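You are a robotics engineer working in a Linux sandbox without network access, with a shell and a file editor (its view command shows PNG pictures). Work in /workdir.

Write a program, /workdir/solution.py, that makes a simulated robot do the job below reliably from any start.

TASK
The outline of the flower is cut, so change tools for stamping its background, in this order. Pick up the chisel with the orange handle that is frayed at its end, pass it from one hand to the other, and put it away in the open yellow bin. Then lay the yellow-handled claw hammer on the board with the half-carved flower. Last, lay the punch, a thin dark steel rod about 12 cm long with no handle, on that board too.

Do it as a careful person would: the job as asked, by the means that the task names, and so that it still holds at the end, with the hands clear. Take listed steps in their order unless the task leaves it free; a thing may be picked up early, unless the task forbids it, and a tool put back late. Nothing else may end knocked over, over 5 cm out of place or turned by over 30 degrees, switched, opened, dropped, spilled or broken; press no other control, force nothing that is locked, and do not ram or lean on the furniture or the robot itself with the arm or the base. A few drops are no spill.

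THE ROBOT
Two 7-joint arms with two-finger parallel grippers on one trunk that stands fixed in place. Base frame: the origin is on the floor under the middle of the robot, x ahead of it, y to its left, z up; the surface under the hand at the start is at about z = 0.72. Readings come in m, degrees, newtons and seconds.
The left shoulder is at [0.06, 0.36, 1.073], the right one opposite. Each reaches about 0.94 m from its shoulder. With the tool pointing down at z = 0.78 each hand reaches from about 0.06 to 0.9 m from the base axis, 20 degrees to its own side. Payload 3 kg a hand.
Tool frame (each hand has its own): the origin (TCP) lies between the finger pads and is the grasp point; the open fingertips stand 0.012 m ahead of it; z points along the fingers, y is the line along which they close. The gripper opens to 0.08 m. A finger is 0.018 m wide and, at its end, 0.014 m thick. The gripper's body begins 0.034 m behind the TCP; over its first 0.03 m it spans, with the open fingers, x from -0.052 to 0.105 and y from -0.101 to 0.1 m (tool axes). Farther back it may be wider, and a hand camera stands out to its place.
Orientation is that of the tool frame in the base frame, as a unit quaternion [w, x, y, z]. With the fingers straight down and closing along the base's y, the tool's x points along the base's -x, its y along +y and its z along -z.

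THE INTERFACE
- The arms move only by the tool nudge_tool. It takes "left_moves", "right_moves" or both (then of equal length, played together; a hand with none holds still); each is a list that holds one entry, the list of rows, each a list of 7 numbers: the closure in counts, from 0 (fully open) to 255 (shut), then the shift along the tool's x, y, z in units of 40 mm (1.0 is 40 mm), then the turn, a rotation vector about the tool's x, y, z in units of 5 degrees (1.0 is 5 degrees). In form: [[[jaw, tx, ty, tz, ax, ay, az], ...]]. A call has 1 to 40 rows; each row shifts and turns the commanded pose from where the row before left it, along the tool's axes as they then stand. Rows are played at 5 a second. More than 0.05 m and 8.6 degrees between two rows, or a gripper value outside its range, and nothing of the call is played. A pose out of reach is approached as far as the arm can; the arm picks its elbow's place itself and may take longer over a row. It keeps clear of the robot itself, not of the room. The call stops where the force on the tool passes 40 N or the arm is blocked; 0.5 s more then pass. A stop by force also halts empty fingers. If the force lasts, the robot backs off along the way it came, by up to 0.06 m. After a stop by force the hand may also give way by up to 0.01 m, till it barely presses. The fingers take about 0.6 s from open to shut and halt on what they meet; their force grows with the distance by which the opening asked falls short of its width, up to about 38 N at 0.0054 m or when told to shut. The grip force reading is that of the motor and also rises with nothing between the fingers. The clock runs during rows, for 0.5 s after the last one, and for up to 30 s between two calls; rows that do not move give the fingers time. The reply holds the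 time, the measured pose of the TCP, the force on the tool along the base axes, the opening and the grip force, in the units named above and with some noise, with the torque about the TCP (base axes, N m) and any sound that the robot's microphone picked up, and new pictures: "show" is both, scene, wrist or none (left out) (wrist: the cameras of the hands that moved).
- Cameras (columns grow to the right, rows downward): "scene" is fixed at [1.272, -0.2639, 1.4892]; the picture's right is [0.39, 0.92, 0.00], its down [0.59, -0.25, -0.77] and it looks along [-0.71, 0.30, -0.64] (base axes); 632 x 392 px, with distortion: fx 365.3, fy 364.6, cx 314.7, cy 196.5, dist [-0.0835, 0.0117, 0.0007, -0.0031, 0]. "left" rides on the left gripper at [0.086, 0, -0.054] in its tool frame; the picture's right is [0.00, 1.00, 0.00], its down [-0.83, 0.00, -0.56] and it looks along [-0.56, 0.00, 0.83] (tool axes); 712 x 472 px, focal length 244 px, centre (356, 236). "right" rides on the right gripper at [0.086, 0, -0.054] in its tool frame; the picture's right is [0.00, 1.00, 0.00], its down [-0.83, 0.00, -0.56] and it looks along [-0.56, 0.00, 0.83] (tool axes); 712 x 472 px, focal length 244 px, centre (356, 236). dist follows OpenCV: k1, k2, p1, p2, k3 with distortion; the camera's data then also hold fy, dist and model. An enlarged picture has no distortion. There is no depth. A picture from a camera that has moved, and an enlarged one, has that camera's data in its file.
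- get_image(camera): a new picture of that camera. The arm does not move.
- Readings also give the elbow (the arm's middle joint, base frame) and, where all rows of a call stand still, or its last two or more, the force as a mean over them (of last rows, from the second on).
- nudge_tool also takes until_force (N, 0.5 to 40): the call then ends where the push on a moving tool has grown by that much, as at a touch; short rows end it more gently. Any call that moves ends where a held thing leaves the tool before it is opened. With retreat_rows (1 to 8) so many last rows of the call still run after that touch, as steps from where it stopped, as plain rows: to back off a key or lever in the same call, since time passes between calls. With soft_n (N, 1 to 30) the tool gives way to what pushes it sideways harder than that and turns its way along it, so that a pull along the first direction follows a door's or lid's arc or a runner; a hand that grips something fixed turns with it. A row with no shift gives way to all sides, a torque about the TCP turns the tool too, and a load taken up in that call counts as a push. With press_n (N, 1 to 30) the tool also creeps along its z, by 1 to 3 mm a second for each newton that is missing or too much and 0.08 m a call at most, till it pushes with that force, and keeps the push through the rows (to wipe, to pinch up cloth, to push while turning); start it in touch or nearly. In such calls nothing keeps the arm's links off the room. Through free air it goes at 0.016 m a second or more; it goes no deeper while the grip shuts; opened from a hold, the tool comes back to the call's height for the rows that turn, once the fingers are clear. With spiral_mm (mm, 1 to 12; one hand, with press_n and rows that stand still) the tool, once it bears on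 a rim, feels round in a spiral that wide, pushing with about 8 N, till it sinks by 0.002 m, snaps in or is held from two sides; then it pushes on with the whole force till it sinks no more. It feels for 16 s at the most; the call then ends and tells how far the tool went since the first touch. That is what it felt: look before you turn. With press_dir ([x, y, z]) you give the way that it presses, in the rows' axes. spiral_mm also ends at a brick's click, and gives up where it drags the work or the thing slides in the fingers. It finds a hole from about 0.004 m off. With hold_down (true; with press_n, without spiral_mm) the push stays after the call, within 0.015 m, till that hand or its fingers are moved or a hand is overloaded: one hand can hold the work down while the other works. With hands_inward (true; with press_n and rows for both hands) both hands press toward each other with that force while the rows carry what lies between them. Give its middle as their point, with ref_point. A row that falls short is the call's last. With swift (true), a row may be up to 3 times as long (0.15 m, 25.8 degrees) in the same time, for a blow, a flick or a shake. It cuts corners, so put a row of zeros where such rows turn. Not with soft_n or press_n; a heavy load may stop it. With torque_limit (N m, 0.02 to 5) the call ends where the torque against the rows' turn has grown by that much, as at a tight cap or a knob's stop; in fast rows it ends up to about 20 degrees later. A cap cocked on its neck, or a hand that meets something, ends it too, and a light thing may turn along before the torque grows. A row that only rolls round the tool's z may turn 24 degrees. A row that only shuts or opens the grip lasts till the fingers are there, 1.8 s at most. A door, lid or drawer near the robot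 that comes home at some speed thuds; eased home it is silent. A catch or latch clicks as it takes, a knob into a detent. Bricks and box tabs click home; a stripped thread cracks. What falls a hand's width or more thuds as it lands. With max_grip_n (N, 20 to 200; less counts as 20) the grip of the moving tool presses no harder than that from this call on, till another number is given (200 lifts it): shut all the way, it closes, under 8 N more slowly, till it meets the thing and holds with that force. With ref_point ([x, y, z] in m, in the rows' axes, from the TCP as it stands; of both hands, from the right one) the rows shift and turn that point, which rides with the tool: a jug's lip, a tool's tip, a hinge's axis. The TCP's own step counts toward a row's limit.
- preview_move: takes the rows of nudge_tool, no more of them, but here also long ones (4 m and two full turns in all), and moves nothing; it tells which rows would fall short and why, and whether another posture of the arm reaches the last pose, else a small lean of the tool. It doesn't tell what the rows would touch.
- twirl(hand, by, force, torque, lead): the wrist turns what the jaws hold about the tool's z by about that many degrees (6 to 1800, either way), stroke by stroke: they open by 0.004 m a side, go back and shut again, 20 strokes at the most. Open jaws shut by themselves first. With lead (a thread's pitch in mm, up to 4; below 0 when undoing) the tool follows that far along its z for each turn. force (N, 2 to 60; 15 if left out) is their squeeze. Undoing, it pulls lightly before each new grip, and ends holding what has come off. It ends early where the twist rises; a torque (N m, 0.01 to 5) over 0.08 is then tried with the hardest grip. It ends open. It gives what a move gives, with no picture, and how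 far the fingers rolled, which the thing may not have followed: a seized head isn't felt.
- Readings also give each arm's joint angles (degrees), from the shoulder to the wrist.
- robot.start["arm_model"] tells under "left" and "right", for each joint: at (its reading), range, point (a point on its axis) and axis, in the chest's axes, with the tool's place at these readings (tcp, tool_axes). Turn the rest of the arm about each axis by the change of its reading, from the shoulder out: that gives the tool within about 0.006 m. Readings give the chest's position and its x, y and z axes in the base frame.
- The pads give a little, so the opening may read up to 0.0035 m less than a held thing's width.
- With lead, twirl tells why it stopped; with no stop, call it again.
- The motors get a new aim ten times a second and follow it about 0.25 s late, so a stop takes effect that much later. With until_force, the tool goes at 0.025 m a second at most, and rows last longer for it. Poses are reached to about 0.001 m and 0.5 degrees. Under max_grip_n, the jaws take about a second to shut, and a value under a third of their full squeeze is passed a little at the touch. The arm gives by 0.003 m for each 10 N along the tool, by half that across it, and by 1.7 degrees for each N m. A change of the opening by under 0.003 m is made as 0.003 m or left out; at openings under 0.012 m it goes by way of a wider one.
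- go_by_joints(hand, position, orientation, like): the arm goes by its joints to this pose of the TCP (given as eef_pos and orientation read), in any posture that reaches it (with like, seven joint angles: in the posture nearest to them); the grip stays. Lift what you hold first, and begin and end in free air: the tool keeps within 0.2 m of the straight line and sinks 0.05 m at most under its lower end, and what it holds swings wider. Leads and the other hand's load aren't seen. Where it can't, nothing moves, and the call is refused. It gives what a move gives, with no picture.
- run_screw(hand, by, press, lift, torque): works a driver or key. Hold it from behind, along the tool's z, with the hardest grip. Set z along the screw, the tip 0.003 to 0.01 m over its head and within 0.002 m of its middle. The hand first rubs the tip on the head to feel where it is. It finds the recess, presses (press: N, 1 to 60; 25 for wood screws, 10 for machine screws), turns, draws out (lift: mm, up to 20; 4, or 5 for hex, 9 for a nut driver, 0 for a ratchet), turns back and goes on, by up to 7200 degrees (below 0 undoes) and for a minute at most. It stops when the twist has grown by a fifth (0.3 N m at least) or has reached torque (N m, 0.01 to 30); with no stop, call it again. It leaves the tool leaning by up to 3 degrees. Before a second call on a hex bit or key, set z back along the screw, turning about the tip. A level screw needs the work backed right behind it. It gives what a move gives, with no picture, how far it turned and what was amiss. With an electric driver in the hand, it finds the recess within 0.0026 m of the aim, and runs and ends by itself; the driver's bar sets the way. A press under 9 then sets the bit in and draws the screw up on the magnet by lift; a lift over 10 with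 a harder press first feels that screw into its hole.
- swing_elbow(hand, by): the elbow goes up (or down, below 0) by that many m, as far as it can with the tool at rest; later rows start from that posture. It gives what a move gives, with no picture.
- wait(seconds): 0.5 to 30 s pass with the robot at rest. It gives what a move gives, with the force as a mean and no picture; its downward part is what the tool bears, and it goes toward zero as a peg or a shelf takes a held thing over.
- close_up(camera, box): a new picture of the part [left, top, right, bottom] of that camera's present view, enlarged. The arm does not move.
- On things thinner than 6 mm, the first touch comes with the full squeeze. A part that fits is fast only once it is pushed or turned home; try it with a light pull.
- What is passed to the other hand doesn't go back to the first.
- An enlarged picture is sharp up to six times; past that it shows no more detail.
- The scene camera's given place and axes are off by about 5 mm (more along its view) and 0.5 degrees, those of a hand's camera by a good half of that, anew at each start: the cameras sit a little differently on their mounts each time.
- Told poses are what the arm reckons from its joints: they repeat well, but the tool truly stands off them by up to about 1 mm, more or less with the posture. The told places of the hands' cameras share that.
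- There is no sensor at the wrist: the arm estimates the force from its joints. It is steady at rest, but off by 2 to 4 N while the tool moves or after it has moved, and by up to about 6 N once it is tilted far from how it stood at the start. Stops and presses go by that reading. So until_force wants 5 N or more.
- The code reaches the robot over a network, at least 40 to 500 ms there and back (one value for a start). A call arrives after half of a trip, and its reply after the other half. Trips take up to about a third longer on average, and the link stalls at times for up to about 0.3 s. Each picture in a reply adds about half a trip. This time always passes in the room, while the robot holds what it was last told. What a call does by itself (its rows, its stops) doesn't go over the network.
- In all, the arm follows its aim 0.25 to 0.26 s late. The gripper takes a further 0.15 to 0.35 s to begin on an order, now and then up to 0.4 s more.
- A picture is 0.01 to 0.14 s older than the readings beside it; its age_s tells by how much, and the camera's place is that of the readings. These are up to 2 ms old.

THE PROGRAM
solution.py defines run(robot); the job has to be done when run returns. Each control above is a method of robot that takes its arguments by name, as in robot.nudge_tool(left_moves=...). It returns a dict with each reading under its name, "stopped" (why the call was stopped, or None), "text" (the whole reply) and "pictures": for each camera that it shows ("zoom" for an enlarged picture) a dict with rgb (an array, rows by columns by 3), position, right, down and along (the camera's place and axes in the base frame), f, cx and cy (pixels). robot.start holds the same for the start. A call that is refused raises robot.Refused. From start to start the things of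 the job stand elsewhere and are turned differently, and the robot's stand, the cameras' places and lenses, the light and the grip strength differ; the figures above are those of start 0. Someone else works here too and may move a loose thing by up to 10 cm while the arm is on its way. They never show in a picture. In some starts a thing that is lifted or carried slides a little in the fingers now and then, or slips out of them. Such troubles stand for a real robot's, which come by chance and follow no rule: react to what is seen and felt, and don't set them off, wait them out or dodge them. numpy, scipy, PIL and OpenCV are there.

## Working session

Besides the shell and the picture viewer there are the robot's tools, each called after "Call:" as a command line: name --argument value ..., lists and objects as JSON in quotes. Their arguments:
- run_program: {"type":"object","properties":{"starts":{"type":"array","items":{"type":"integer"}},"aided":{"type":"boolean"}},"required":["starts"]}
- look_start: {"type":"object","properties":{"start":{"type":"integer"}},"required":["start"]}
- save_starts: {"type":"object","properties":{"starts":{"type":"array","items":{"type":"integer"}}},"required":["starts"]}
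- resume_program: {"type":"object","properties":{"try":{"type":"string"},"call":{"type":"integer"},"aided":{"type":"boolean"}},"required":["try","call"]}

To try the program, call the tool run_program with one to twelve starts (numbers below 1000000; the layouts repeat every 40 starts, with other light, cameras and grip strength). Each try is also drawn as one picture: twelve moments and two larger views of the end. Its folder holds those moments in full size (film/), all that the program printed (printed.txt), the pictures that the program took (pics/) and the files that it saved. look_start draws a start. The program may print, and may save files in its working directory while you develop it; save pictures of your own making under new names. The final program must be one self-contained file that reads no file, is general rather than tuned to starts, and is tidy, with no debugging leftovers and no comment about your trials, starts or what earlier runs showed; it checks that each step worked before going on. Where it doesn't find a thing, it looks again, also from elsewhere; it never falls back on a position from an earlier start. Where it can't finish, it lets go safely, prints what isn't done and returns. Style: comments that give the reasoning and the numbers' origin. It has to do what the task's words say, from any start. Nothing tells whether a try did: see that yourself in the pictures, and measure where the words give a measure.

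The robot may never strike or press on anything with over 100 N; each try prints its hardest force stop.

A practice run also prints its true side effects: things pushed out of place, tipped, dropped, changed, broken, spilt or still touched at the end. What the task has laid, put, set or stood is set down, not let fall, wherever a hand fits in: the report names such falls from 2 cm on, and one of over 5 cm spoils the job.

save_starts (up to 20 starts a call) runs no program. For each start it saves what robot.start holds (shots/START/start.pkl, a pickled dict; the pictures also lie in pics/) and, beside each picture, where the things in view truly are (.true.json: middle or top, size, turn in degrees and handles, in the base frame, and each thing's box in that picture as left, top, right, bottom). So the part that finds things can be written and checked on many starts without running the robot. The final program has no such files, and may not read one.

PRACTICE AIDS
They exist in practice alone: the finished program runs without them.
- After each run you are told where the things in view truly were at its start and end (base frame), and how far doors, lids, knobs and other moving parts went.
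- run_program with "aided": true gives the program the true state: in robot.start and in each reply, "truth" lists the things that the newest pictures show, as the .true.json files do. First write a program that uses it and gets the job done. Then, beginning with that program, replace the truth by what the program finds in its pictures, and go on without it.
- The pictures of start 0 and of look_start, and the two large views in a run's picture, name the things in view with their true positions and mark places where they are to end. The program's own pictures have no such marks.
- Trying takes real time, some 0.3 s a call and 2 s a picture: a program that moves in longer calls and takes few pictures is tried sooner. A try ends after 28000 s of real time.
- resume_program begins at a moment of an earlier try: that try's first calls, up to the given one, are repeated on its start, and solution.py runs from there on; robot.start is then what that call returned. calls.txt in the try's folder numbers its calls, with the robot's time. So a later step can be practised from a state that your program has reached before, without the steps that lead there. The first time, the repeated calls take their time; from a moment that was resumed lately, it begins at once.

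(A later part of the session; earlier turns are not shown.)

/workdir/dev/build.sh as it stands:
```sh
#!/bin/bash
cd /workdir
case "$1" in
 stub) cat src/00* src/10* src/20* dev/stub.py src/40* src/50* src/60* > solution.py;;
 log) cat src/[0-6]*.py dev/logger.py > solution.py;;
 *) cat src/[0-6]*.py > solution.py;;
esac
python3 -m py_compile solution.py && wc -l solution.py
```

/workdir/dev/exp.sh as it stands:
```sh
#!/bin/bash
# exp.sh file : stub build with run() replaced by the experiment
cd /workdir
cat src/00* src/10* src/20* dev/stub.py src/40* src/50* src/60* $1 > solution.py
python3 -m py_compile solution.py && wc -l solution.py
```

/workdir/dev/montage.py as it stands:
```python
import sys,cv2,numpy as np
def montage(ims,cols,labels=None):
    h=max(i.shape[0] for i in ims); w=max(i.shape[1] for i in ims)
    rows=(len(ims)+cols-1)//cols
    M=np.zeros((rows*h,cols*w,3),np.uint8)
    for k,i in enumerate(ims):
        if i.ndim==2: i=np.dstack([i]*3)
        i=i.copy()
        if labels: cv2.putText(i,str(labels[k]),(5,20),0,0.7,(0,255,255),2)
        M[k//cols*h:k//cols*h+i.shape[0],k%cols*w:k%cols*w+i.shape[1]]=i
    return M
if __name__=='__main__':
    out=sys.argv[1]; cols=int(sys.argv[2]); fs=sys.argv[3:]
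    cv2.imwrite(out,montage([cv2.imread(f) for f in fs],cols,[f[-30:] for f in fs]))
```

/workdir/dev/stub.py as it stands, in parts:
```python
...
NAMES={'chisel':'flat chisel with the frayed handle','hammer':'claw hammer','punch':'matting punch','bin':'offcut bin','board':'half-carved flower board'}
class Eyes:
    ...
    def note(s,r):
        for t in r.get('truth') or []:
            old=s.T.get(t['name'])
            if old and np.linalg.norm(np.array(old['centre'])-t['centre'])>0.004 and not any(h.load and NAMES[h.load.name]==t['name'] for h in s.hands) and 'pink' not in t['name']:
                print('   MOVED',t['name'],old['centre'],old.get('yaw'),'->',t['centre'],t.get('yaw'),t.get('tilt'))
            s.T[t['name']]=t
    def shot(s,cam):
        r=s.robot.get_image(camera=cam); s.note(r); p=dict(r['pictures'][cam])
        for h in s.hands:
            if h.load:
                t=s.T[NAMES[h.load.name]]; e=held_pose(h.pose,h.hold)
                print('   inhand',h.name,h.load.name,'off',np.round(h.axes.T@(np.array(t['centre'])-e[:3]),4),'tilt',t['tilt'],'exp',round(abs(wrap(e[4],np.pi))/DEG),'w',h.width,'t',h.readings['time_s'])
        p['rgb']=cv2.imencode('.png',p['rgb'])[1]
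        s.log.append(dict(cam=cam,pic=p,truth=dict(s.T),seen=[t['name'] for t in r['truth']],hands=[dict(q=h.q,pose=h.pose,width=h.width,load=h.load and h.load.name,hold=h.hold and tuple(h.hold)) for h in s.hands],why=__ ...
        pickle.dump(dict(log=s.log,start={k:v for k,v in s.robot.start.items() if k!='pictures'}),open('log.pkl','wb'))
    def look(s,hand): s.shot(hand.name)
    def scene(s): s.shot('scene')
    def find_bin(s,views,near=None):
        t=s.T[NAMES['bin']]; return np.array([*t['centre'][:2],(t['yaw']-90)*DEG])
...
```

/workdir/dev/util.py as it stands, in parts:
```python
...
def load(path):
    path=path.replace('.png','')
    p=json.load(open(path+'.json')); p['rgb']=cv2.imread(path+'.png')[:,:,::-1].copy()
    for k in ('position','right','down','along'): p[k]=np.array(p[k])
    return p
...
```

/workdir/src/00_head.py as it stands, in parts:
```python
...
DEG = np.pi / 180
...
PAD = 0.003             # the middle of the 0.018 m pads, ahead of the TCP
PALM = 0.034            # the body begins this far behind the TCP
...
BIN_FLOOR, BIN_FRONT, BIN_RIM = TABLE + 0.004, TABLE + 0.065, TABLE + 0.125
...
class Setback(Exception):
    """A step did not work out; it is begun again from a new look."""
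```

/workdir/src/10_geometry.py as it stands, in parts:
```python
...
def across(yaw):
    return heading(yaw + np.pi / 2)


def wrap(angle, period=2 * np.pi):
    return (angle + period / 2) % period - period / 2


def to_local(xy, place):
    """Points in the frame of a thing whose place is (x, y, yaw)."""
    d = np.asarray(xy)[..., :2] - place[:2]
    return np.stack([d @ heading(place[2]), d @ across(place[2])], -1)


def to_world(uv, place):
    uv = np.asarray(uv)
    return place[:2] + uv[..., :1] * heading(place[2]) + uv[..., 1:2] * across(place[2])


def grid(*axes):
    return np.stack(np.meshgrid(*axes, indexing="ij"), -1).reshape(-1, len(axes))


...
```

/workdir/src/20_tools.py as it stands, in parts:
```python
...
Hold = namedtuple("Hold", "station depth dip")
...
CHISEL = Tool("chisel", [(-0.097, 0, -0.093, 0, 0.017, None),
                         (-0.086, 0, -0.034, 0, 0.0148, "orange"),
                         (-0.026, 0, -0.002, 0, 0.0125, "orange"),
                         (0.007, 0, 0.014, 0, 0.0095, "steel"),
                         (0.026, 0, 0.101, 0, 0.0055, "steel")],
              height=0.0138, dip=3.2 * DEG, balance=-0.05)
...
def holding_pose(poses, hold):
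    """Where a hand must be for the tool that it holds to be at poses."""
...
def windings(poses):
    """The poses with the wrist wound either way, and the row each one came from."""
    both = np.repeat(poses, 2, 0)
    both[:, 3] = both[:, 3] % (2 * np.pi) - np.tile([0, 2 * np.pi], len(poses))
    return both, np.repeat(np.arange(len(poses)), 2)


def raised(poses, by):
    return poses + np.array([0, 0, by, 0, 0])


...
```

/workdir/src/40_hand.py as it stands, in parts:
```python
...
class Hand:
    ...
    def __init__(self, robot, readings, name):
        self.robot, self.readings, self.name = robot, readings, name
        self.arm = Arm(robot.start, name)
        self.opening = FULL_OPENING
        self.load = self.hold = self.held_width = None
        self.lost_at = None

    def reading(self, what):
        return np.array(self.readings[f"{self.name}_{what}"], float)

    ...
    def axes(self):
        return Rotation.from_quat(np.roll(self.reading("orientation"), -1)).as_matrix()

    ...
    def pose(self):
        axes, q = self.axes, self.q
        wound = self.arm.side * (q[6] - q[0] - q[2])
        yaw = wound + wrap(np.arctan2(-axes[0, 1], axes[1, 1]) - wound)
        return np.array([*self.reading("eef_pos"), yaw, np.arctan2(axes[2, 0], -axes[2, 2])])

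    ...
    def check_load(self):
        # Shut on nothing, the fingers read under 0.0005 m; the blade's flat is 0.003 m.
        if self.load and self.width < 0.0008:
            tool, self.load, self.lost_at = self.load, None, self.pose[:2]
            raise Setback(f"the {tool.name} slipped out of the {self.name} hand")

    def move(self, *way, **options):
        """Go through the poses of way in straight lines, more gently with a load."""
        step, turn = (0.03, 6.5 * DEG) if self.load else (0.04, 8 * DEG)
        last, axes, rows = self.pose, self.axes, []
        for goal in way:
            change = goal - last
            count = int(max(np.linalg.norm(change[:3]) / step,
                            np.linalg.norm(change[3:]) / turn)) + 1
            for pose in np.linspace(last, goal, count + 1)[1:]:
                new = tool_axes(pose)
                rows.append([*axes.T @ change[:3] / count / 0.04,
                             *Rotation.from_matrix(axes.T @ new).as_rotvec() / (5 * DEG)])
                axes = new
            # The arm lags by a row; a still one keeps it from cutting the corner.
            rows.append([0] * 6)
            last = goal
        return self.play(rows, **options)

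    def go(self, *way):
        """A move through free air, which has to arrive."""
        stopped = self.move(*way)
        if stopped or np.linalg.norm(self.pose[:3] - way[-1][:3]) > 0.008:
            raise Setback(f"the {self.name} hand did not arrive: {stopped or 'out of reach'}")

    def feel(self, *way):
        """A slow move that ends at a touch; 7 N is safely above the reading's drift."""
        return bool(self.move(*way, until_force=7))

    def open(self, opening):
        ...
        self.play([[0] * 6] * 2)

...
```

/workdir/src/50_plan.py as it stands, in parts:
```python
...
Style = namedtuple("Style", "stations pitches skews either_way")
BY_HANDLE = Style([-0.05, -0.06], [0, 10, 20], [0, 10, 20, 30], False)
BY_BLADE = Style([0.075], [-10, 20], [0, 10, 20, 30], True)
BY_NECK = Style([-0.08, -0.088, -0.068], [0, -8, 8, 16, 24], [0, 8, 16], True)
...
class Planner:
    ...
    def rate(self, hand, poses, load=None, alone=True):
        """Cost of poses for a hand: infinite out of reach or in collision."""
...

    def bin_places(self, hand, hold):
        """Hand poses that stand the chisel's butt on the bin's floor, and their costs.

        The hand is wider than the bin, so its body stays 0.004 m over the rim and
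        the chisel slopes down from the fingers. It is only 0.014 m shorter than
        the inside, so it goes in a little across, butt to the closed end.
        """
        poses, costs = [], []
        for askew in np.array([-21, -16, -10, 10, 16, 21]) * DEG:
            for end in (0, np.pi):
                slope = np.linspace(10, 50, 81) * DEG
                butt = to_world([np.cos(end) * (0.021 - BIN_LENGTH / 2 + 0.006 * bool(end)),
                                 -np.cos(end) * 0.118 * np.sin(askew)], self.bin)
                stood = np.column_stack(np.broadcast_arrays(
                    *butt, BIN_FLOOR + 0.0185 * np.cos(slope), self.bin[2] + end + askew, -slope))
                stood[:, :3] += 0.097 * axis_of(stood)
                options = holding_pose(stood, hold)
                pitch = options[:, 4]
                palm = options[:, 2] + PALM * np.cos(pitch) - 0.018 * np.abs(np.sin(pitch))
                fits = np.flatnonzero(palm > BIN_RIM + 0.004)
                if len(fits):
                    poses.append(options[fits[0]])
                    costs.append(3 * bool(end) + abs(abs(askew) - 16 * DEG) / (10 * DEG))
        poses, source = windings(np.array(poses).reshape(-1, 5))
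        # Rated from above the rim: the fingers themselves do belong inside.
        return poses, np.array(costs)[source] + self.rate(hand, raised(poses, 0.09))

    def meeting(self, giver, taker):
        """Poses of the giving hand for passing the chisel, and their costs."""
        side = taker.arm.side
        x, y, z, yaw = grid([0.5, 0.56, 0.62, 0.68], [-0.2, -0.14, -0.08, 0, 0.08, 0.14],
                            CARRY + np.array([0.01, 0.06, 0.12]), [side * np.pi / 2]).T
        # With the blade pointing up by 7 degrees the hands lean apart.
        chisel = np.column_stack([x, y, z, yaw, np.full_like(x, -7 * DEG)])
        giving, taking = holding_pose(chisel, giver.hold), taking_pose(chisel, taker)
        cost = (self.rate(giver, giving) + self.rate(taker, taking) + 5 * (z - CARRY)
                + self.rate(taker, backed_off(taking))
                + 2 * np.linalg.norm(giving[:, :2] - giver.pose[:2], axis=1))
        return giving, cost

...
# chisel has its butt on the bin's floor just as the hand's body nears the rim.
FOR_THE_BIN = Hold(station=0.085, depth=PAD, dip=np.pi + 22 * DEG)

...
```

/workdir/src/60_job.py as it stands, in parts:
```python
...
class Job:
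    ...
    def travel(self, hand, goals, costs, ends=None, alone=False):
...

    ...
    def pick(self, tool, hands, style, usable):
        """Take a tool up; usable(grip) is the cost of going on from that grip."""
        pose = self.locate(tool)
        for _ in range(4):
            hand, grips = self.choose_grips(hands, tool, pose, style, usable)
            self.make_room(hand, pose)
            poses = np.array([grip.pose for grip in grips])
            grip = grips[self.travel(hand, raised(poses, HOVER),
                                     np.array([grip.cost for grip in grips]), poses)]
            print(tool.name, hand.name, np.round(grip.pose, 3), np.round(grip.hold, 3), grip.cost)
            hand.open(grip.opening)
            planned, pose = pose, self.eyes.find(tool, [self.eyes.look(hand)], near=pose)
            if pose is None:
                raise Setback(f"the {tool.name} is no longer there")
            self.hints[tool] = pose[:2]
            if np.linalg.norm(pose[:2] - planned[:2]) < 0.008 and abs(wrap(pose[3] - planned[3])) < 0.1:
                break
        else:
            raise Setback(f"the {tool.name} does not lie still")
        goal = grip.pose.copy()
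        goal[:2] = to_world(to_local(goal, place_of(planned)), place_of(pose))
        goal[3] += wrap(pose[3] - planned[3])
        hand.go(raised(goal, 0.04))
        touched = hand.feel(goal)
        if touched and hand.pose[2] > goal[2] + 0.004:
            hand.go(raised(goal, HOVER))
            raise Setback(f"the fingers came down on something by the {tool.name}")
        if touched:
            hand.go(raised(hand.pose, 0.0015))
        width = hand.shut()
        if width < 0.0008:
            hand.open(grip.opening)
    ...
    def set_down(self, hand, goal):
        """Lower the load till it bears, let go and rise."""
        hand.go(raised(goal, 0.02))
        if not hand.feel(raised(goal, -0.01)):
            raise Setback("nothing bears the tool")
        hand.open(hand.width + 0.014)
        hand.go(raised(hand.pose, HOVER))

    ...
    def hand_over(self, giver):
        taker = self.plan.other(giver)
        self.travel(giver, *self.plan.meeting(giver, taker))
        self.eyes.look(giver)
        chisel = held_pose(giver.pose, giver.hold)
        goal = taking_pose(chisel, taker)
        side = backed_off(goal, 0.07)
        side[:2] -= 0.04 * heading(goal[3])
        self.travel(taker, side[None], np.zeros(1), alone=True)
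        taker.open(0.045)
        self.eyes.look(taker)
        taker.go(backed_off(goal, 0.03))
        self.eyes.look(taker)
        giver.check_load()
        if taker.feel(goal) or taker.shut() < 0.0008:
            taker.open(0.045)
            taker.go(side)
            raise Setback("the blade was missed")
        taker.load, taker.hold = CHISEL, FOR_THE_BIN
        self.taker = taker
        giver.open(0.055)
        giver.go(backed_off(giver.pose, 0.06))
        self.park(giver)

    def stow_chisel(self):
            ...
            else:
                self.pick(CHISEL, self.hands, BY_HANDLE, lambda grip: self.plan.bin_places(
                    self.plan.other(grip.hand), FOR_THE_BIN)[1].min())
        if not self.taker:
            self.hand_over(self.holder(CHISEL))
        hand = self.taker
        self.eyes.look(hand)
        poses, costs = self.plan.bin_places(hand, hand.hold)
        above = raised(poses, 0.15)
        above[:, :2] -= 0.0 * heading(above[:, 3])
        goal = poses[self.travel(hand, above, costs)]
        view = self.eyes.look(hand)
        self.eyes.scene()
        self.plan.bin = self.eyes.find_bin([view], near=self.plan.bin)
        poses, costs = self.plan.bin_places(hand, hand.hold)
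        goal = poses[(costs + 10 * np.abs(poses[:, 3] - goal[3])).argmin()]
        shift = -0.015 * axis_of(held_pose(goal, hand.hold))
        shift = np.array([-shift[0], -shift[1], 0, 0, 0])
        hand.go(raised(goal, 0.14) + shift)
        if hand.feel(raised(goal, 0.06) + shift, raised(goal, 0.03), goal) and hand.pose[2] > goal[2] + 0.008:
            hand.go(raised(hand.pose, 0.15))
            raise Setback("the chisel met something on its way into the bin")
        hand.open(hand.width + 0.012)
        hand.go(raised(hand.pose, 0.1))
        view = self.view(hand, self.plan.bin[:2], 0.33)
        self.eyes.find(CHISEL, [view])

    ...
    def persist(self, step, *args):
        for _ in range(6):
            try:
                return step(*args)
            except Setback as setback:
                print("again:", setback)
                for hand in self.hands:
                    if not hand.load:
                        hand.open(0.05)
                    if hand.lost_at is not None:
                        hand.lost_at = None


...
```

Call:
resume_program --try "006_start1" --call 32 --aided true

```text
start 1: the program ran to its end; ended at 56 s after 11 calls; force stops 0; side effects: flat chisel with the frayed handle was let fall 5 cm into its place; picture: runs/010_start1/film.png
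truly, at the start (base frame, m): flat chisel with the frayed handle middle [0.727, -0.375, 0.734], turned 100.0 degrees; offcut bin middle [0.522, 0.202, 0.783], turned -16.0 degrees; claw hammer middle [0.847, -0.009, 0.734], turned 102.0 degrees; half-carved flower board middle [0.524, -0.264, 0.729], turned 84.0 degrees; matting punch middle [0.949, 0.223, 0.725], turned -15.0 degrees
truly, at the end (base frame, m): flat chisel with the frayed handle middle [0.521, 0.192, 0.736], turned -125.0 degrees; offcut bin middle [0.52, 0.2, 0.783], turned -16.0 degrees; claw hammer middle [0.847, -0.009, 0.734], turned 102.0 degrees; half-carved flower board middle [0.524, -0.264, 0.729], turned 84.0 degrees; matting punch middle [0.949, 0.223, 0.725], turned -15.0 degrees; pencil middle [0.605, 0.46, 0.724], turned 93.0 degrees; wrapped sweet middle [0.771, -0.098, 0.726], turned 140.0 degrees; gouge middle [0.796, 0.353, 0.732], turned -179.0 degrees
   inhand left chisel off [ 0.002  -0.0001  0.0047] tilt 29 exp 23 w 0.0114 t 46.6
   inhand left chisel off [ 0.002  -0.0001  0.0047] tilt 29 exp 23 w 0.0114 t 46.6
   inhand left chisel off [ 0.0018 -0.0003  0.0055] tilt 29 exp 23 w 0.0114 t 48.5
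None [0.4842 0.1329 0.8772 1.0078 0.0243] [ 0.1 -0.4  0.9] {'name': 'flat chisel with the frayed handle', 'centre': [0.525, 0.197, 0.835], 'size': [0.211, 0.038, 0.038], 'yaw': -123.0, 'tilt': 29, 'foot_top_z': [0.767, 0.904]}
   inhand left chisel off [ 0.0021 -0.0005  0.0044] tilt 29 exp 24 w 0.0114 t 50.1
None [0.4917 0.1441 0.8464 1.015  0.0287] [ 0.7  0.3 -0.4] {'name': 'flat chisel with the frayed handle', 'centre': [0.532, 0.208, 0.805], 'size': [0.211, 0.038, 0.038], 'yaw': -122.0, 'tilt': 29, 'foot_top_z': [0.736, 0.873]}
   MOVED flat chisel with the frayed handle [0.532, 0.208, 0.805] -122.0 -> [0.52, 0.193, 0.736] -124.0 5
```

View /workdir/tmp/m.png

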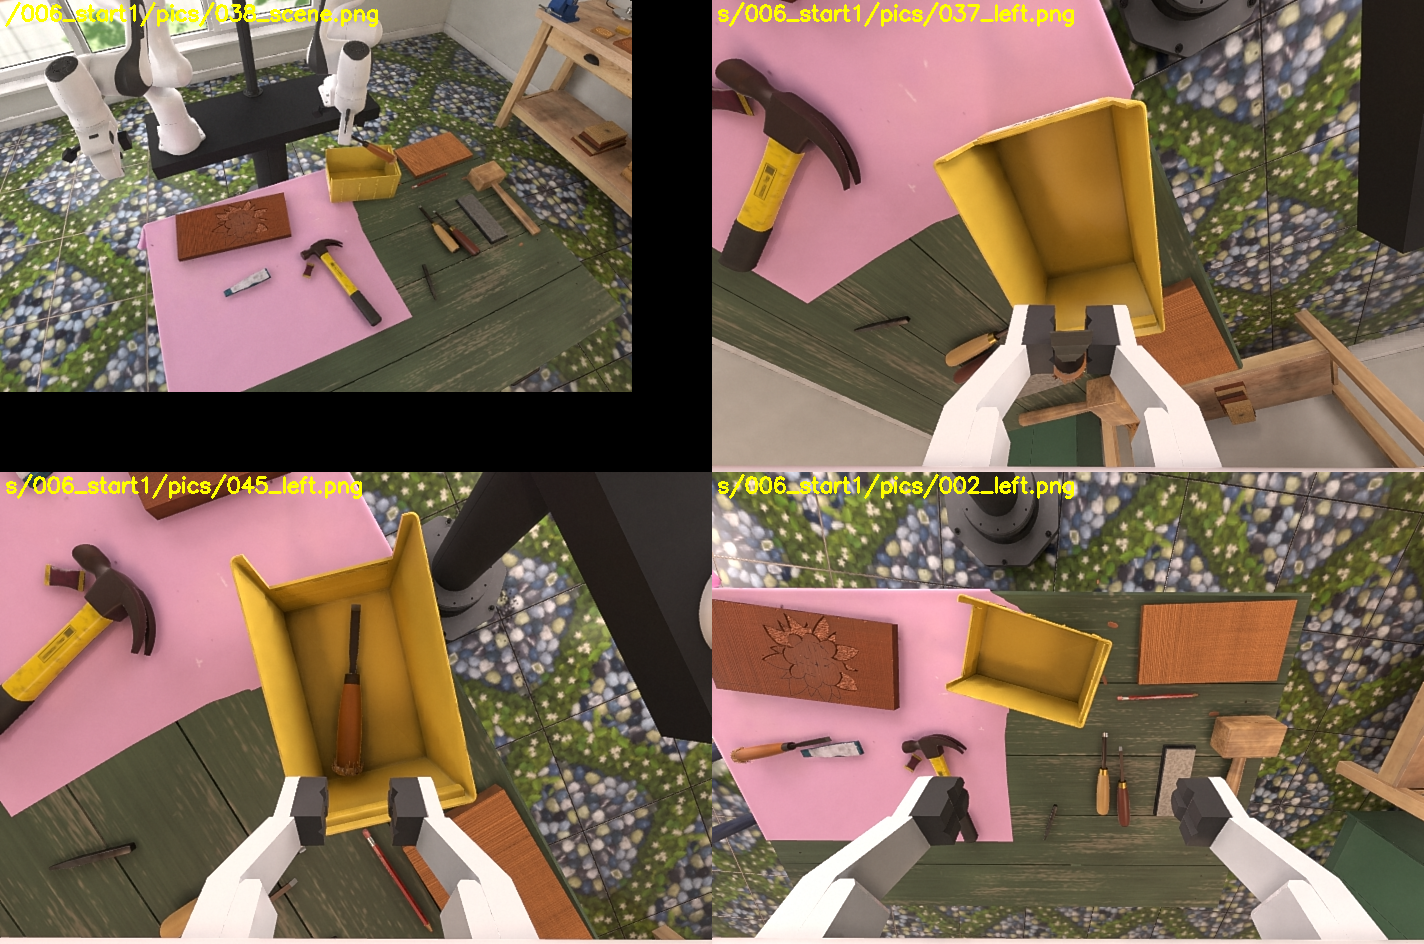

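View /workdir/runs/009_start1/film.png

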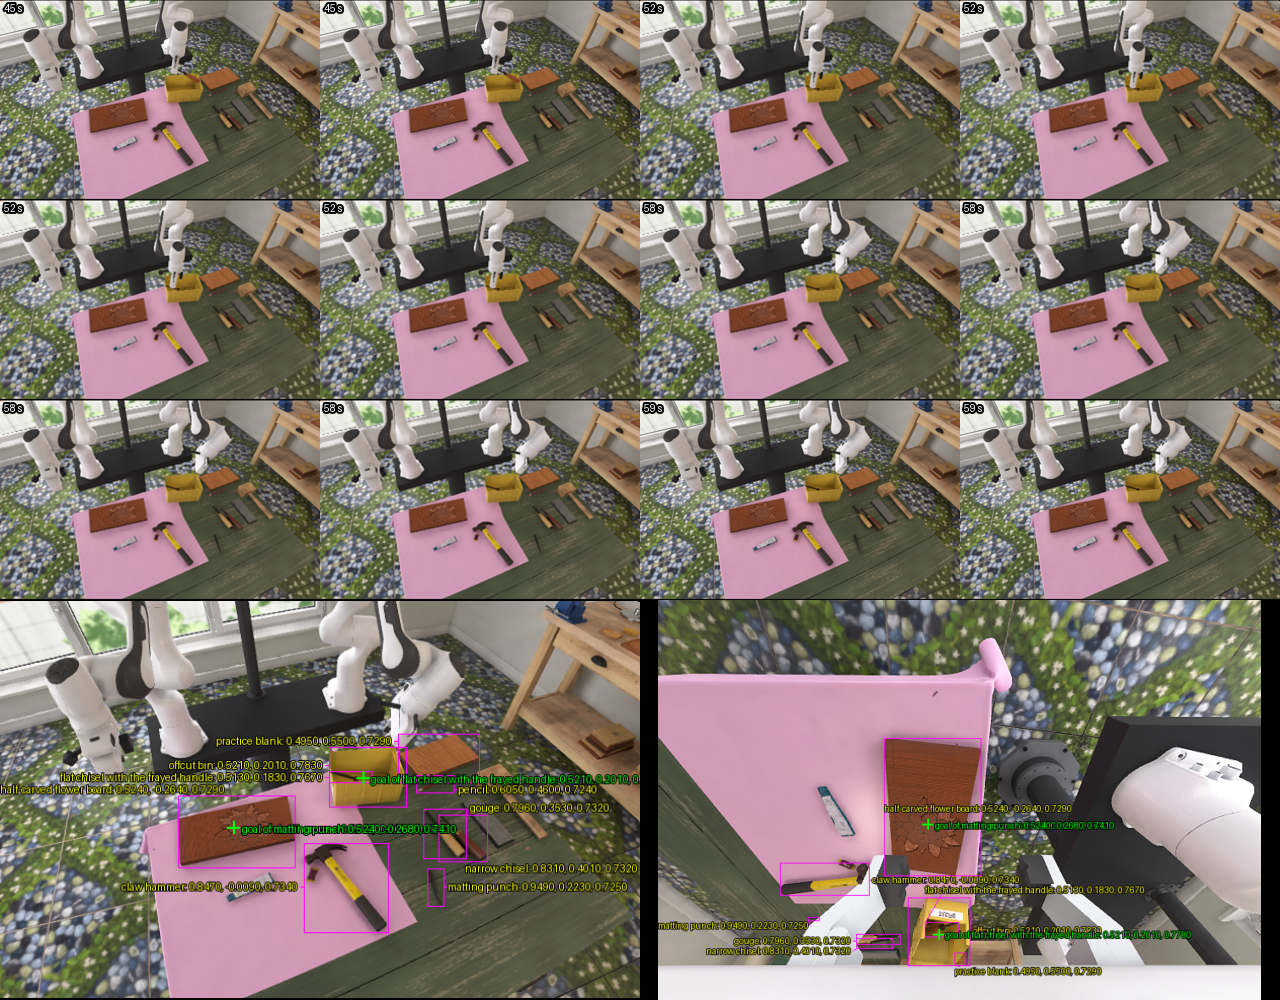

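```bash
cd /workdir && ls runs/009_start1 runs/009_start1/film runs/009_start1/pics; cat runs/009_start1/calls.txt | tail -8
```

```text
runs/009_start1:
calls.txt
film
film.png
pics
printed.txt
solution.py

runs/009_start1/film:
00_45s.png
01_45s.png
02_52s.png
03_52s.png
04_52s.png
05_52s.png
06_58s.png
07_58s.png
08_58s.png
09_58s.png
10_59s.png
11_59s.png

runs/009_start1/pics:
048_left.json
048_left.png
31 45.4 s get_image
32 46.6 s nudge_tool
33 51.8 s nudge_tool
34 53.2 s nudge_tool
35 54.7 s nudge_tool
36 56.5 s nudge_tool
37 56.7 s get_image
38 58.5 s wait
```

```bash
cd /workdir && cat > tmp/e1.py <<'EOF'

def run(robot):
    import pickle
    st=pickle.load(open('/workdir/tmp/start1.pkl','rb'))
    for k in ('arm_model','chest axes','chest position'): robot.start[k]=st[k]
    job=Job(robot); hand=job.left
    hand.opening=0.0; hand.load=CHISEL; hand.hold=FOR_THE_BIN
    print(robot.start['text'][:200])
    hand.open(hand.width+0.012)
    hand.go(raised(hand.pose,0.1))
    job.eyes.look(hand)
    robot.wait(seconds=2)
EOF
dev/exp.sh tmp/e1.py
```

```text
940 solution.py
```

Call:
resume_program --try "006_start1" --call 33 --aided true

```text
start 1: the program ran to its end; ended at 59 s after 4 calls; force stops 0; side effects: flat chisel with the frayed handle was let fall 5 cm into its place; picture: runs/011_start1/film.png
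truly, at the start (base frame, m): flat chisel with the frayed handle middle [0.727, -0.375, 0.734], turned 100.0 degrees; offcut bin middle [0.522, 0.202, 0.783], turned -16.0 degrees; claw hammer middle [0.847, -0.009, 0.734], turned 102.0 degrees; half-carved flower board middle [0.524, -0.264, 0.729], turned 84.0 degrees; matting punch middle [0.949, 0.223, 0.725], turned -15.0 degrees
truly, at the end (base frame, m): flat chisel with the frayed handle middle [0.527, 0.202, 0.736], turned -122.0 degrees; offcut bin middle [0.521, 0.2, 0.783], turned -16.0 degrees; claw hammer middle [0.847, -0.009, 0.734], turned 102.0 degrees; half-carved flower board middle [0.524, -0.264, 0.729], turned 84.0 degrees; matting punch middle [0.949, 0.223, 0.725], turned -15.0 degrees; pencil middle [0.605, 0.46, 0.724], turned 93.0 degrees; wrapped sweet middle [0.771, -0.098, 0.726], turned 140.0 degrees; gouge middle [0.796, 0.353, 0.732], turned -179.0 degrees; practice blank middle [0.495, 0.55, 0.729], turned 92.0 degrees
time_s: 53.5
left_eef_pos: [0.4921, 0.1447, 0.8164]
left_orientation: [-0.01, -0.482, 0.876, -0.006]
left_force: [1.1, 0.1, 1.4]
left_wrist_torque: [0.2, -0.05, 0.07]
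left_grip_width: 0.0112
left_fing
   MOVED flat chisel with the frayed handle [0.534, 0.211, 0.782] -122.0 -> [0.527, 0.202, 0.736] -122.0 8
```

```bash
cd /workdir && cat > tmp/e1.py <<'EOF'

def run(robot):
    import pickle
    st=pickle.load(open('/workdir/tmp/start1.pkl','rb'))
    for k in ('arm_model','chest axes','chest position'): robot.start[k]=st[k]
    job=Job(robot); hand=job.left
    hand.opening=0.0; hand.load=CHISEL; hand.hold=FOR_THE_BIN
    job.eyes.look(hand); job.eyes.scene()
    b=job.plan.bin=job.eyes.find_bin([])
    def say(w):
        job.eyes.look(hand); T=job.eyes.T
        print(w,np.round(hand.pose,4),np.round(to_local(hand.pose,b),4),hand.reading('force'),T[NAMES['chisel']]['centre'],np.round(to_local(T[NAMES['chisel']]['centre'],b),4),T[NAMES['chisel']]['tilt'],T[NAMES['bin']]['centre'])
    def at(u,z,yaw): return np.array([*to_world([u,0],b),z,yaw,0])
    goals=np.array([at(-0.085,0.96,wrap(b[2])),at(-0.085,0.96,wrap(b[2])+2*np.pi)])
    yaw=goals[job.travel(hand,goals,job.plan.rate(hand,goals)),3]
    say('above')
    hand.go(at(-0.095,0.875,yaw)); say('a')
    print(hand.feel(at(-0.085,0.85,yaw),at(-0.085,0.816,yaw))); say('b')
    print(hand.feel(at(-0.085,0.805,yaw))); say('rim')
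    z=hand.pose[2]+0.002
    for u in (-0.088,-0.091,-0.094,-0.097):
        print(hand.feel(at(u,z,yaw))); say(u)
    hand.open(hand.width+0.012); say('open')
    hand.go(raised(hand.pose,0.1)); say('up')
    robot.wait(seconds=20); say('later')
EOF
dev/exp.sh tmp/e1.py
```

```text
953 solution.py
```

Call:
resume_program --try "006_start1" --call 28 --aided true

```text
start 1: the program crashed; ended at 43 s after 3 calls; force stops 0; side effects: none; picture: runs/012_start1/film.png
truly, at the start (base frame, m): flat chisel with the frayed handle middle [0.727, -0.375, 0.734], turned 100.0 degrees; offcut bin middle [0.522, 0.202, 0.783], turned -16.0 degrees; claw hammer middle [0.847, -0.009, 0.734], turned 102.0 degrees; half-carved flower board middle [0.524, -0.264, 0.729], turned 84.0 degrees; matting punch middle [0.949, 0.223, 0.725], turned -15.0 degrees
truly, at the end (base frame, m): flat chisel with the frayed handle middle [0.753, 0.108, 0.734], turned 56.0 degrees; offcut bin middle [0.517, 0.207, 0.783], turned -19.0 degrees; claw hammer middle [0.847, -0.009, 0.734], turned 102.0 degrees; half-carved flower board middle [0.524, -0.264, 0.729], turned 84.0 degrees; matting punch middle [0.949, 0.223, 0.725], turned -15.0 degrees; pencil middle [0.605, 0.46, 0.724], turned 93.0 degrees; gouge middle [0.796, 0.353, 0.732], turned -179.0 degrees; narrow chisel middle [0.831, 0.401, 0.732], turned -174.0 degrees; practice blank middle [0.495, 0.55, 0.729], turned 92.0 degrees; wrapped sweet middle [0.77, -0.097, 0.726], turned 140.0 degrees
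   inhand left chisel off [ 0.     -0.0003  0.0001] tilt 11 exp 7 w 0.0112 t 38.8
   inhand left chisel off [ 0.     -0.0003  0.0001] tilt 11 exp 7 w 0.0112 t 38.8
Traceback (most recent call last):
  File "solution.py", line 943, in run
    yaw=goals[job.travel(hand,goals,job.plan.rate(hand,goals)),3]
              ~~~~~~~~~~^^^^^^^^^^^^^^^^^^^^^^^^^^^^^^^^^^^^^^
  File "solution.py", line 709, in travel
    hand.go(*way)
    ~~~~~~~^^^^^^
  File "solution.py", line 436, in go
    stopped = self.move(*way)
  File "solution.py", line 432, in move
    return self.play(rows, **options)
           ~~~~~~~~~^^^^^^^^^^^^^^^^^
  File "solution.py", line 405, in play
    self.check_load()
    ~~~~~~~~~~~~~~~^^
  File "solution.py", line 414, in check_load
    raise Setback(f"the {tool.name} slipped out of the {self.name} hand")
<run_path>.Setback: the chisel slipped out of the left hand
```

```bash
cd /workdir && sed -n 24,33p runs/006_start0/calls.txt; python3 - <<'EOF'
import pickle
for s in (0,2):
    d=pickle.load(open(f'/workdir/runs/006_start{s}/log.pkl','rb'))
    pickle.dump(d['start'],open(f'/workdir/tmp/start{s}.pkl','wb'))
EOF
sed -i 's/start1.pkl/start0.pkl/' tmp/e1.py; dev/exp.sh tmp/e1.py
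```

```text
24 32.1 s nudge_tool
25 33.5 s nudge_tool
26 34.8 s nudge_tool
27 37.7 s nudge_tool
28 37.8 s get_image
29 42.6 s nudge_tool
30 42.7 s get_image
31 43.0 s get_image
32 44.1 s nudge_tool
33 51.0 s nudge_tool
953 solution.py
```

Call:
resume_program --try "006_start0" --call 28 --aided true

```text
start 0: the program ran to its end; ended at 80 s after 24 calls; force stops 1, the hardest at 40 N; side effects: flat chisel with the frayed handle was let fall 4 cm into its place; picture: runs/013_start0/film.png
truly, at the start (base frame, m): flat chisel with the frayed handle middle [0.676, -0.275, 0.734], turned 100.0 degrees; offcut bin middle [0.51, 0.32, 0.783], turned 90.0 degrees; claw hammer middle [0.797, 0.091, 0.734], turned 102.0 degrees; half-carved flower board middle [0.449, -0.184, 0.729], turned -88.0 degrees; matting punch middle [0.84, 0.27, 0.725], turned 54.0 degrees; folded sanding pad middle [0.688, -0.169, 0.724]; pink table cover middle [0.591, -0.175, 0.699], its own corners [[0.968, -0.453, 0.595], [0.968, 0.22, 0.72], [0.347, 0.208, 0.595], [0.311, -0.483, 0.56]], 76% lying open; gouge middle [0.746, 0.453, 0.732], turned -179.0 degrees; wood chip middle [0.52, 0.445, 0.721], turned -161.0 degrees; wrapped sweet middle [0.721, 0.002, 0.726], turned 140.0 degrees
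truly, at the end (base frame, m): flat chisel with the frayed handle middle [0.501, 0.321, 0.736], turned -180.0 degrees; offcut bin middle [0.507, 0.32, 0.783], turned 90.0 degrees; claw hammer middle [0.797, 0.091, 0.734], turned 102.0 degrees; half-carved flower board middle [0.449, -0.184, 0.729], turned -88.0 degrees; matting punch middle [0.84, 0.27, 0.725], turned 54.0 degrees; wood chip middle [0.41, 0.455, 0.721], turned -105.0 degrees; pencil middle [0.555, 0.56, 0.724], turned 93.0 degrees; practice blank middle [0.445, 0.65, 0.729], turned 92.0 degrees; gouge middle [0.746, 0.453, 0.732], turned -179.0 degrees
off [ 0.0004  0.0004 -0.0014] tilt 22 exp 22 w 0.0114 t 50.2
rim [ 0.4253  0.3201  0.8108 -0.006  -0.008 ] [-0.0847  0.0001] [ 0.5 -0.8 -0.6] [0.504, 0.32, 0.778] [-0.006 -0.   ] 22 [0.51, 0.32, 0.783]
False
   MOVED wood chip [0.595, 0.69, 0.721] 95.0 -> [0.41, 0.455, 0.721] -105.0 0
   MOVED wood chip [0.41, 0.455, 0.721] -105.0 -> [0.595, 0.69, 0.721] 95.0 0
   inhand left chisel off [ 0.0003 -0.0003 -0.0015] tilt 22 exp 22 w 0.0114 t 51.4
-0.088 [ 0.4224  0.32    0.813   0.004  -0.004 ] [-0.0876 -0.    ] [ 0.9  0.8 -1.4] [0.501, 0.32, 0.78] [-0.009 -0.   ] 22 [0.51, 0.32, 0.783]
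False
   MOVED wood chip [0.595, 0.69, 0.721] 95.0 -> [0.41, 0.455, 0.721] -105.0 0
   MOVED wood chip [0.41, 0.455, 0.721] -105.0 -> [0.595, 0.69, 0.721] 95.0 0
   inhand left chisel off [-0.      0.0001 -0.0014] tilt 22 exp 22 w 0.0114 t 52.7
-0.091 [ 0.4191  0.3204  0.8123 -0.006  -0.002 ] [-0.0909  0.0004] [ 0.   1.6 -1.7] [0.498, 0.32, 0.779] [-0.012 -0.   ] 22 [0.51, 0.32, 0.783]
False
   MOVED wood chip [0.595, 0.69, 0.721] 95.0 -> [0.41, 0.455, 0.721] -105.0 0
   MOVED wood chip [0.41, 0.455, 0.721] -105.0 -> [0.595, 0.69, 0.721] 95.0 0
   inhand left chisel off [ 0.0003  0.0001 -0.002 ] tilt 22 exp 22 w 0.0114 t 54.0
-0.094 [0.4156 0.3196 0.813  0.004  0.002 ] [-0.0944 -0.0004] [ 1.1  1.4 -1. ] [0.494, 0.32, 0.78] [-0.016 -0.   ] 22 [0.509, 0.32, 0.783]
False
   MOVED wood chip [0.595, 0.69, 0.721] 95.0 -> [0.41, 0.455, 0.721] -105.0 0
   MOVED wood chip [0.41, 0.455, 0.721] -105.0 -> [0.595, 0.69, 0.721] 95.0 0
   inhand left chisel off [ 0.0004  0.0004 -0.0014] tilt 22 exp 22 w 0.0114 t 55.2
-0.097 [0.4137 0.3203 0.8126 0.004  0.002 ] [-0.0963  0.0003] [ 0.8  1.1 -1. ] [0.492, 0.321, 0.779] [-0.018  0.001] 22 [0.507, 0.32, 0.783]
   MOVED flat chisel with the frayed handle [0.492, 0.321, 0.779] -180.0 -> [0.501, 0.321, 0.736] -180.0 7
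   MOVED wood chip [0.595, 0.69, 0.721] 95.0 -> [0.41, 0.455, 0.721] -105.0 0
   MOVED wood chip [0.41, 0.455, 0.721] -105.0 -> [0.595, 0.69, 0.721] 95.0 0
open [0.4136 0.3203 0.8126 0.004  0.002 ] [-0.0964  0.0003] [0.7 1.2 0. ] [0.501, 0.321, 0.736] [-0.009  0.001] 7 [0.507, 0.32, 0.783]
   MOVED wood chip [0.595, 0.69, 0.721] 95.0 -> [0.41, 0.455, 0.721] -105.0 0
up [0.4128 0.3206 0.9128 0.004  0.002 ] [-0.0972  0.0006] [ 0.1  1.2 -0.3] [0.501, 0.321, 0.736] [-0.009  0.001] 7 [0.507, 0.32, 0.783]
later [0.4128 0.3206 0.9128 0.004  0.002 ] [-0.0972  0.0006] [ 0.1  1.2 -0.3] [0.501, 0.321, 0.736] [-0.009  0.001] 7 [0.507, 0.32, 0.783]
```

```bash
cd /workdir && python3 - <<'EOF'
import pickle,cv2,sys
sys.path.insert(0,'dev')
from montage import montage
d=pickle.load(open('runs/006_start2/log.pkl','rb'))
ims=[cv2.imdecode(e['pic']['rgb'],1)[:,:,::-1] for e in d['log']]
idx=[3,4,6,7,8,9]
cv2.imwrite('tmp/m.png',montage([ims[i] for i in idx],2,[f"{i} {d['log'][i]['why']}" for i in idx]))
EOF
```

```text
(no output)
```

View /workdir/tmp/m.png

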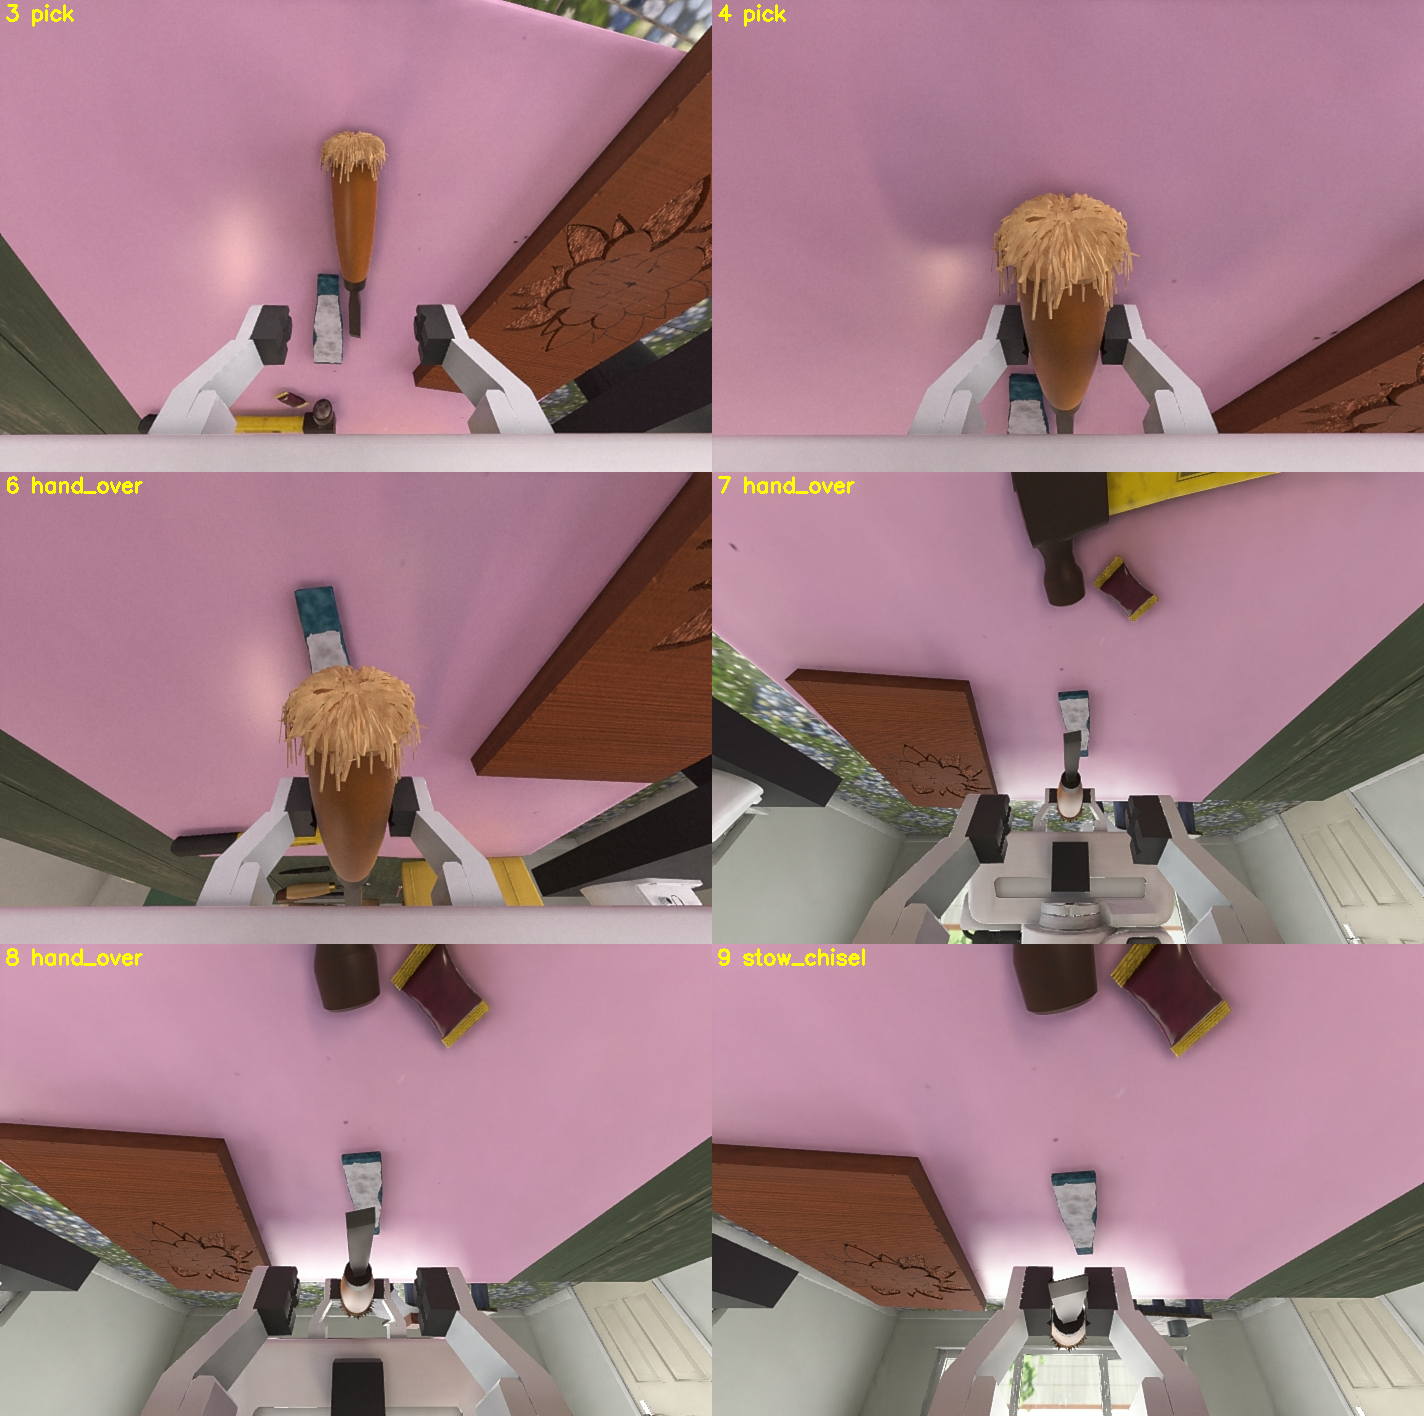

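```bash
cd /workdir && python3 - <<'EOF'
import re
p='src/40_hand.py'; s=open(p).read()
s=s.replace('''    def move(self, *way, **options):
        """Go through the poses of way in straight lines, more gently with a load."""
        step, turn = (0.03, 6.5 * DEG) if self.load else (0.04, 8 * DEG)
        last''','''    def move(self, way, step, turn, **options):
        """Go through the poses of way in straight lines, in rows of at most step and turn."""
        last''')
s=s.replace('''        """A move through free air, which has to arrive."""
        stopped = self.move(*way)''','''        """A move through free air, which has to arrive; a load is carried more gently."""
        stopped = self.move(way, *((0.03, 6.5 * DEG) if self.load else (0.04, 8 * DEG)))''')
s=s.replace('''    def feel(self, *way):
        """A slow move that ends at a touch; 7 N is safely above the reading's drift."""
        return bool(self.move(*way, until_force=7))
''','''    def feel(self, goal, force=7, creep=0.01):
        """A slow move that ends at a touch; tells whether there was one.

        7 N is safely above the reading's drift. The arm stops 0.3 s late and
        yields 0.3 mm a newton, so the last stretch, where a touch is to be
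        expected, is crept at 0.0015 m a row: that adds only 8 N.
        """
        change = self.pose - goal
        distance = np.linalg.norm(change[:3])
        if distance > creep + 0.003 and self.move([goal + change * creep / distance],
                                                  0.02, 4 * DEG, until_force=force):
            return True
        return bool(self.move([goal], 0.0015, 1 * DEG, until_force=force))
''')
open(p,'w').write(s)

p='src/50_plan.py'; s=open(p).read()
a=s.index('    def bin_places'); b=s.index('    def meeting')
s=s[:a]+'''    def bin_places(self, hand, hold):
        """Hand poses that stand the chisel's butt on the bin's floor, and their costs.

        The hand is wider than the bin, so its body stays 0.002 m over the rim and
        the chisel slopes down from the fingers. It is only 0.012 m shorter than
        the floor, so it goes in a little across. The tip is better at the closed
        end: at the other one it could catch on the low wall.
        """
        poses, costs = [], []
        slope = np.linspace(10, 50, 161) * DEG
        for askew, end in grid(np.array([-21, -16, -10, 10, 16, 21]) * DEG, [0, np.pi]):
            middle = to_world([0 if end else -0.006, 0], self.bin)
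            stood = np.column_stack(np.broadcast_arrays(
                *middle, BIN_FLOOR + 0.017 + 0.097 * np.sin(slope), self.bin[2] + end + askew, -slope))
            options = holding_pose(stood, hold)
            pitch = options[:, 4]
            palm = options[:, 2] + PALM * np.cos(pitch) - 0.018 * np.abs(np.sin(pitch))
            poses.append(options[np.argmax(palm > BIN_RIM + 0.002)])
            costs.append(1.5 * (not end) + abs(abs(askew) - 16 * DEG) / (10 * DEG))
        poses, source = windings(np.array(poses))
        # Rated from above the rim: the fingers themselves do belong inside.
        return poses, np.array(costs)[source] + self.rate(hand, raised(poses, 0.09))

'''+s[b:]
s=s.replace("FOR_THE_BIN = Hold(station=0.085, depth=PAD, dip=np.pi + 22 * DEG)","FOR_THE_BIN = Hold(station=0.09, depth=0.004, dip=np.pi + 21.5 * DEG)")
s=s.replace("BY_BLADE = Style([0.075], [-10, 20],","BY_BLADE = Style([0.088, 0.07], [-18, -8, 8, 18],")
open(p,'w').write(s)

p='src/60_job.py'; s=open(p).read()
a=s.index("        above = raised(poses, 0.15)"); b=s.index("        hand.open(hand.width + 0.012)")
s=s[:a]+'''        goal = poses[self.travel(hand, raised(poses, 0.16), costs)]
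        view = self.eyes.look(hand)
        self.plan.bin = self.eyes.find_bin([view], near=self.plan.bin)
        poses, costs = self.plan.bin_places(hand, hand.hold)
        goal = poses[(costs + 10 * np.abs(poses[:, 3] - goal[3])).argmin()]
        hand.go(raised(goal, 0.14))
        if hand.feel(goal) and hand.pose[2] > goal[2] + 0.004:
            hand.go(raised(hand.pose, 0.15))
            raise Setback("the chisel met something on its way into the bin")
        self.eyes.look(hand)
'''+s[b:]
s=s.replace('''        hand.go(raised(goal, 0.02))
        if not hand.feel(raised(goal, -0.01)):
            raise Setback("nothing bears the tool")
''','''        if not hand.feel(raised(goal, -0.008), force=14, creep=0.022):
            raise Setback("nothing bears the tool")
        print('set down', hand.pose[2]-goal[2], hand.reading('force'), hand.reading('wrist_torque'))
        self.eyes.look(hand)
''')
s=s.replace("touched = hand.feel(goal)","touched = hand.feel(goal, creep=0.005)")
s=s.replace("if taker.feel(goal) or","if taker.feel(goal, creep=0.002) or")
s=s.replace('''            tool, self.load, self.lost_at''','''            tool, self.load, self.lost_at''')
s=s.replace('''                    if hand.lost_at is not None:
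                        hand.lost_at = None''','''                    if hand.lost is not None:
                        self.hints.update(hand.lost)
                        hand.lost = None''')
open(p,'w').write(s)
p='src/40_hand.py'; s=open(p).read()
s=s.replace("self.lost_at = None","self.lost = None").replace("tool, self.load, self.lost_at = self.load, None, self.pose[:2]","tool, self.load, self.lost = self.load, None, {self.load: self.pose[:2]}")
open(p,'w').write(s)
p='dev/stub.py'; s=open(p).read()
s=s.replace("and 'pink' not in t['name']","and 'pink' not in t['name'] and 'chip' not in t['name']")
s=s.replace("""                print('   inhand',h.name,h.load.name,'off',np.round(h.axes.T@(np.array(t['centre'])-e[:3]),4),'tilt',t['tilt'],'exp',round(abs(wrap(e[4],np.pi))/DEG),'w',h.width,'t',h.readings['time_s'])""",
"""                off=h.axes.T@(np.array(t['centre'])-e[:3]); old=getattr(h,'off',None)
                if old is None or old[0] is not h.hold or np.linalg.norm(old[1]-off)>0.0025: print('   inhand',h.name,h.load.name,'off',np.round(off,4),'tilt',t['tilt'],'exp',round(abs(wrap(e[4],np.pi))/DEG),'w',h.width,'t',h.readings['time_s'])
                h.off=(h.hold,off)""")
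open(p,'w').write(s)
EOF
sed -i 's/            print(tool.name, hand.name, np.round(grip.pose, 3), np.round(grip.hold, 3), grip.cost)/            print(tool.name, hand.name, np.round(grip.pose, 2), round(grip.hold.station, 3), round(grip.cost,1))/; s/print("again:", setback)/print("again:", setback, self.left.readings["time_s"])/' src/60_job.py
dev/build.sh stub
```

```text
933 solution.py
```

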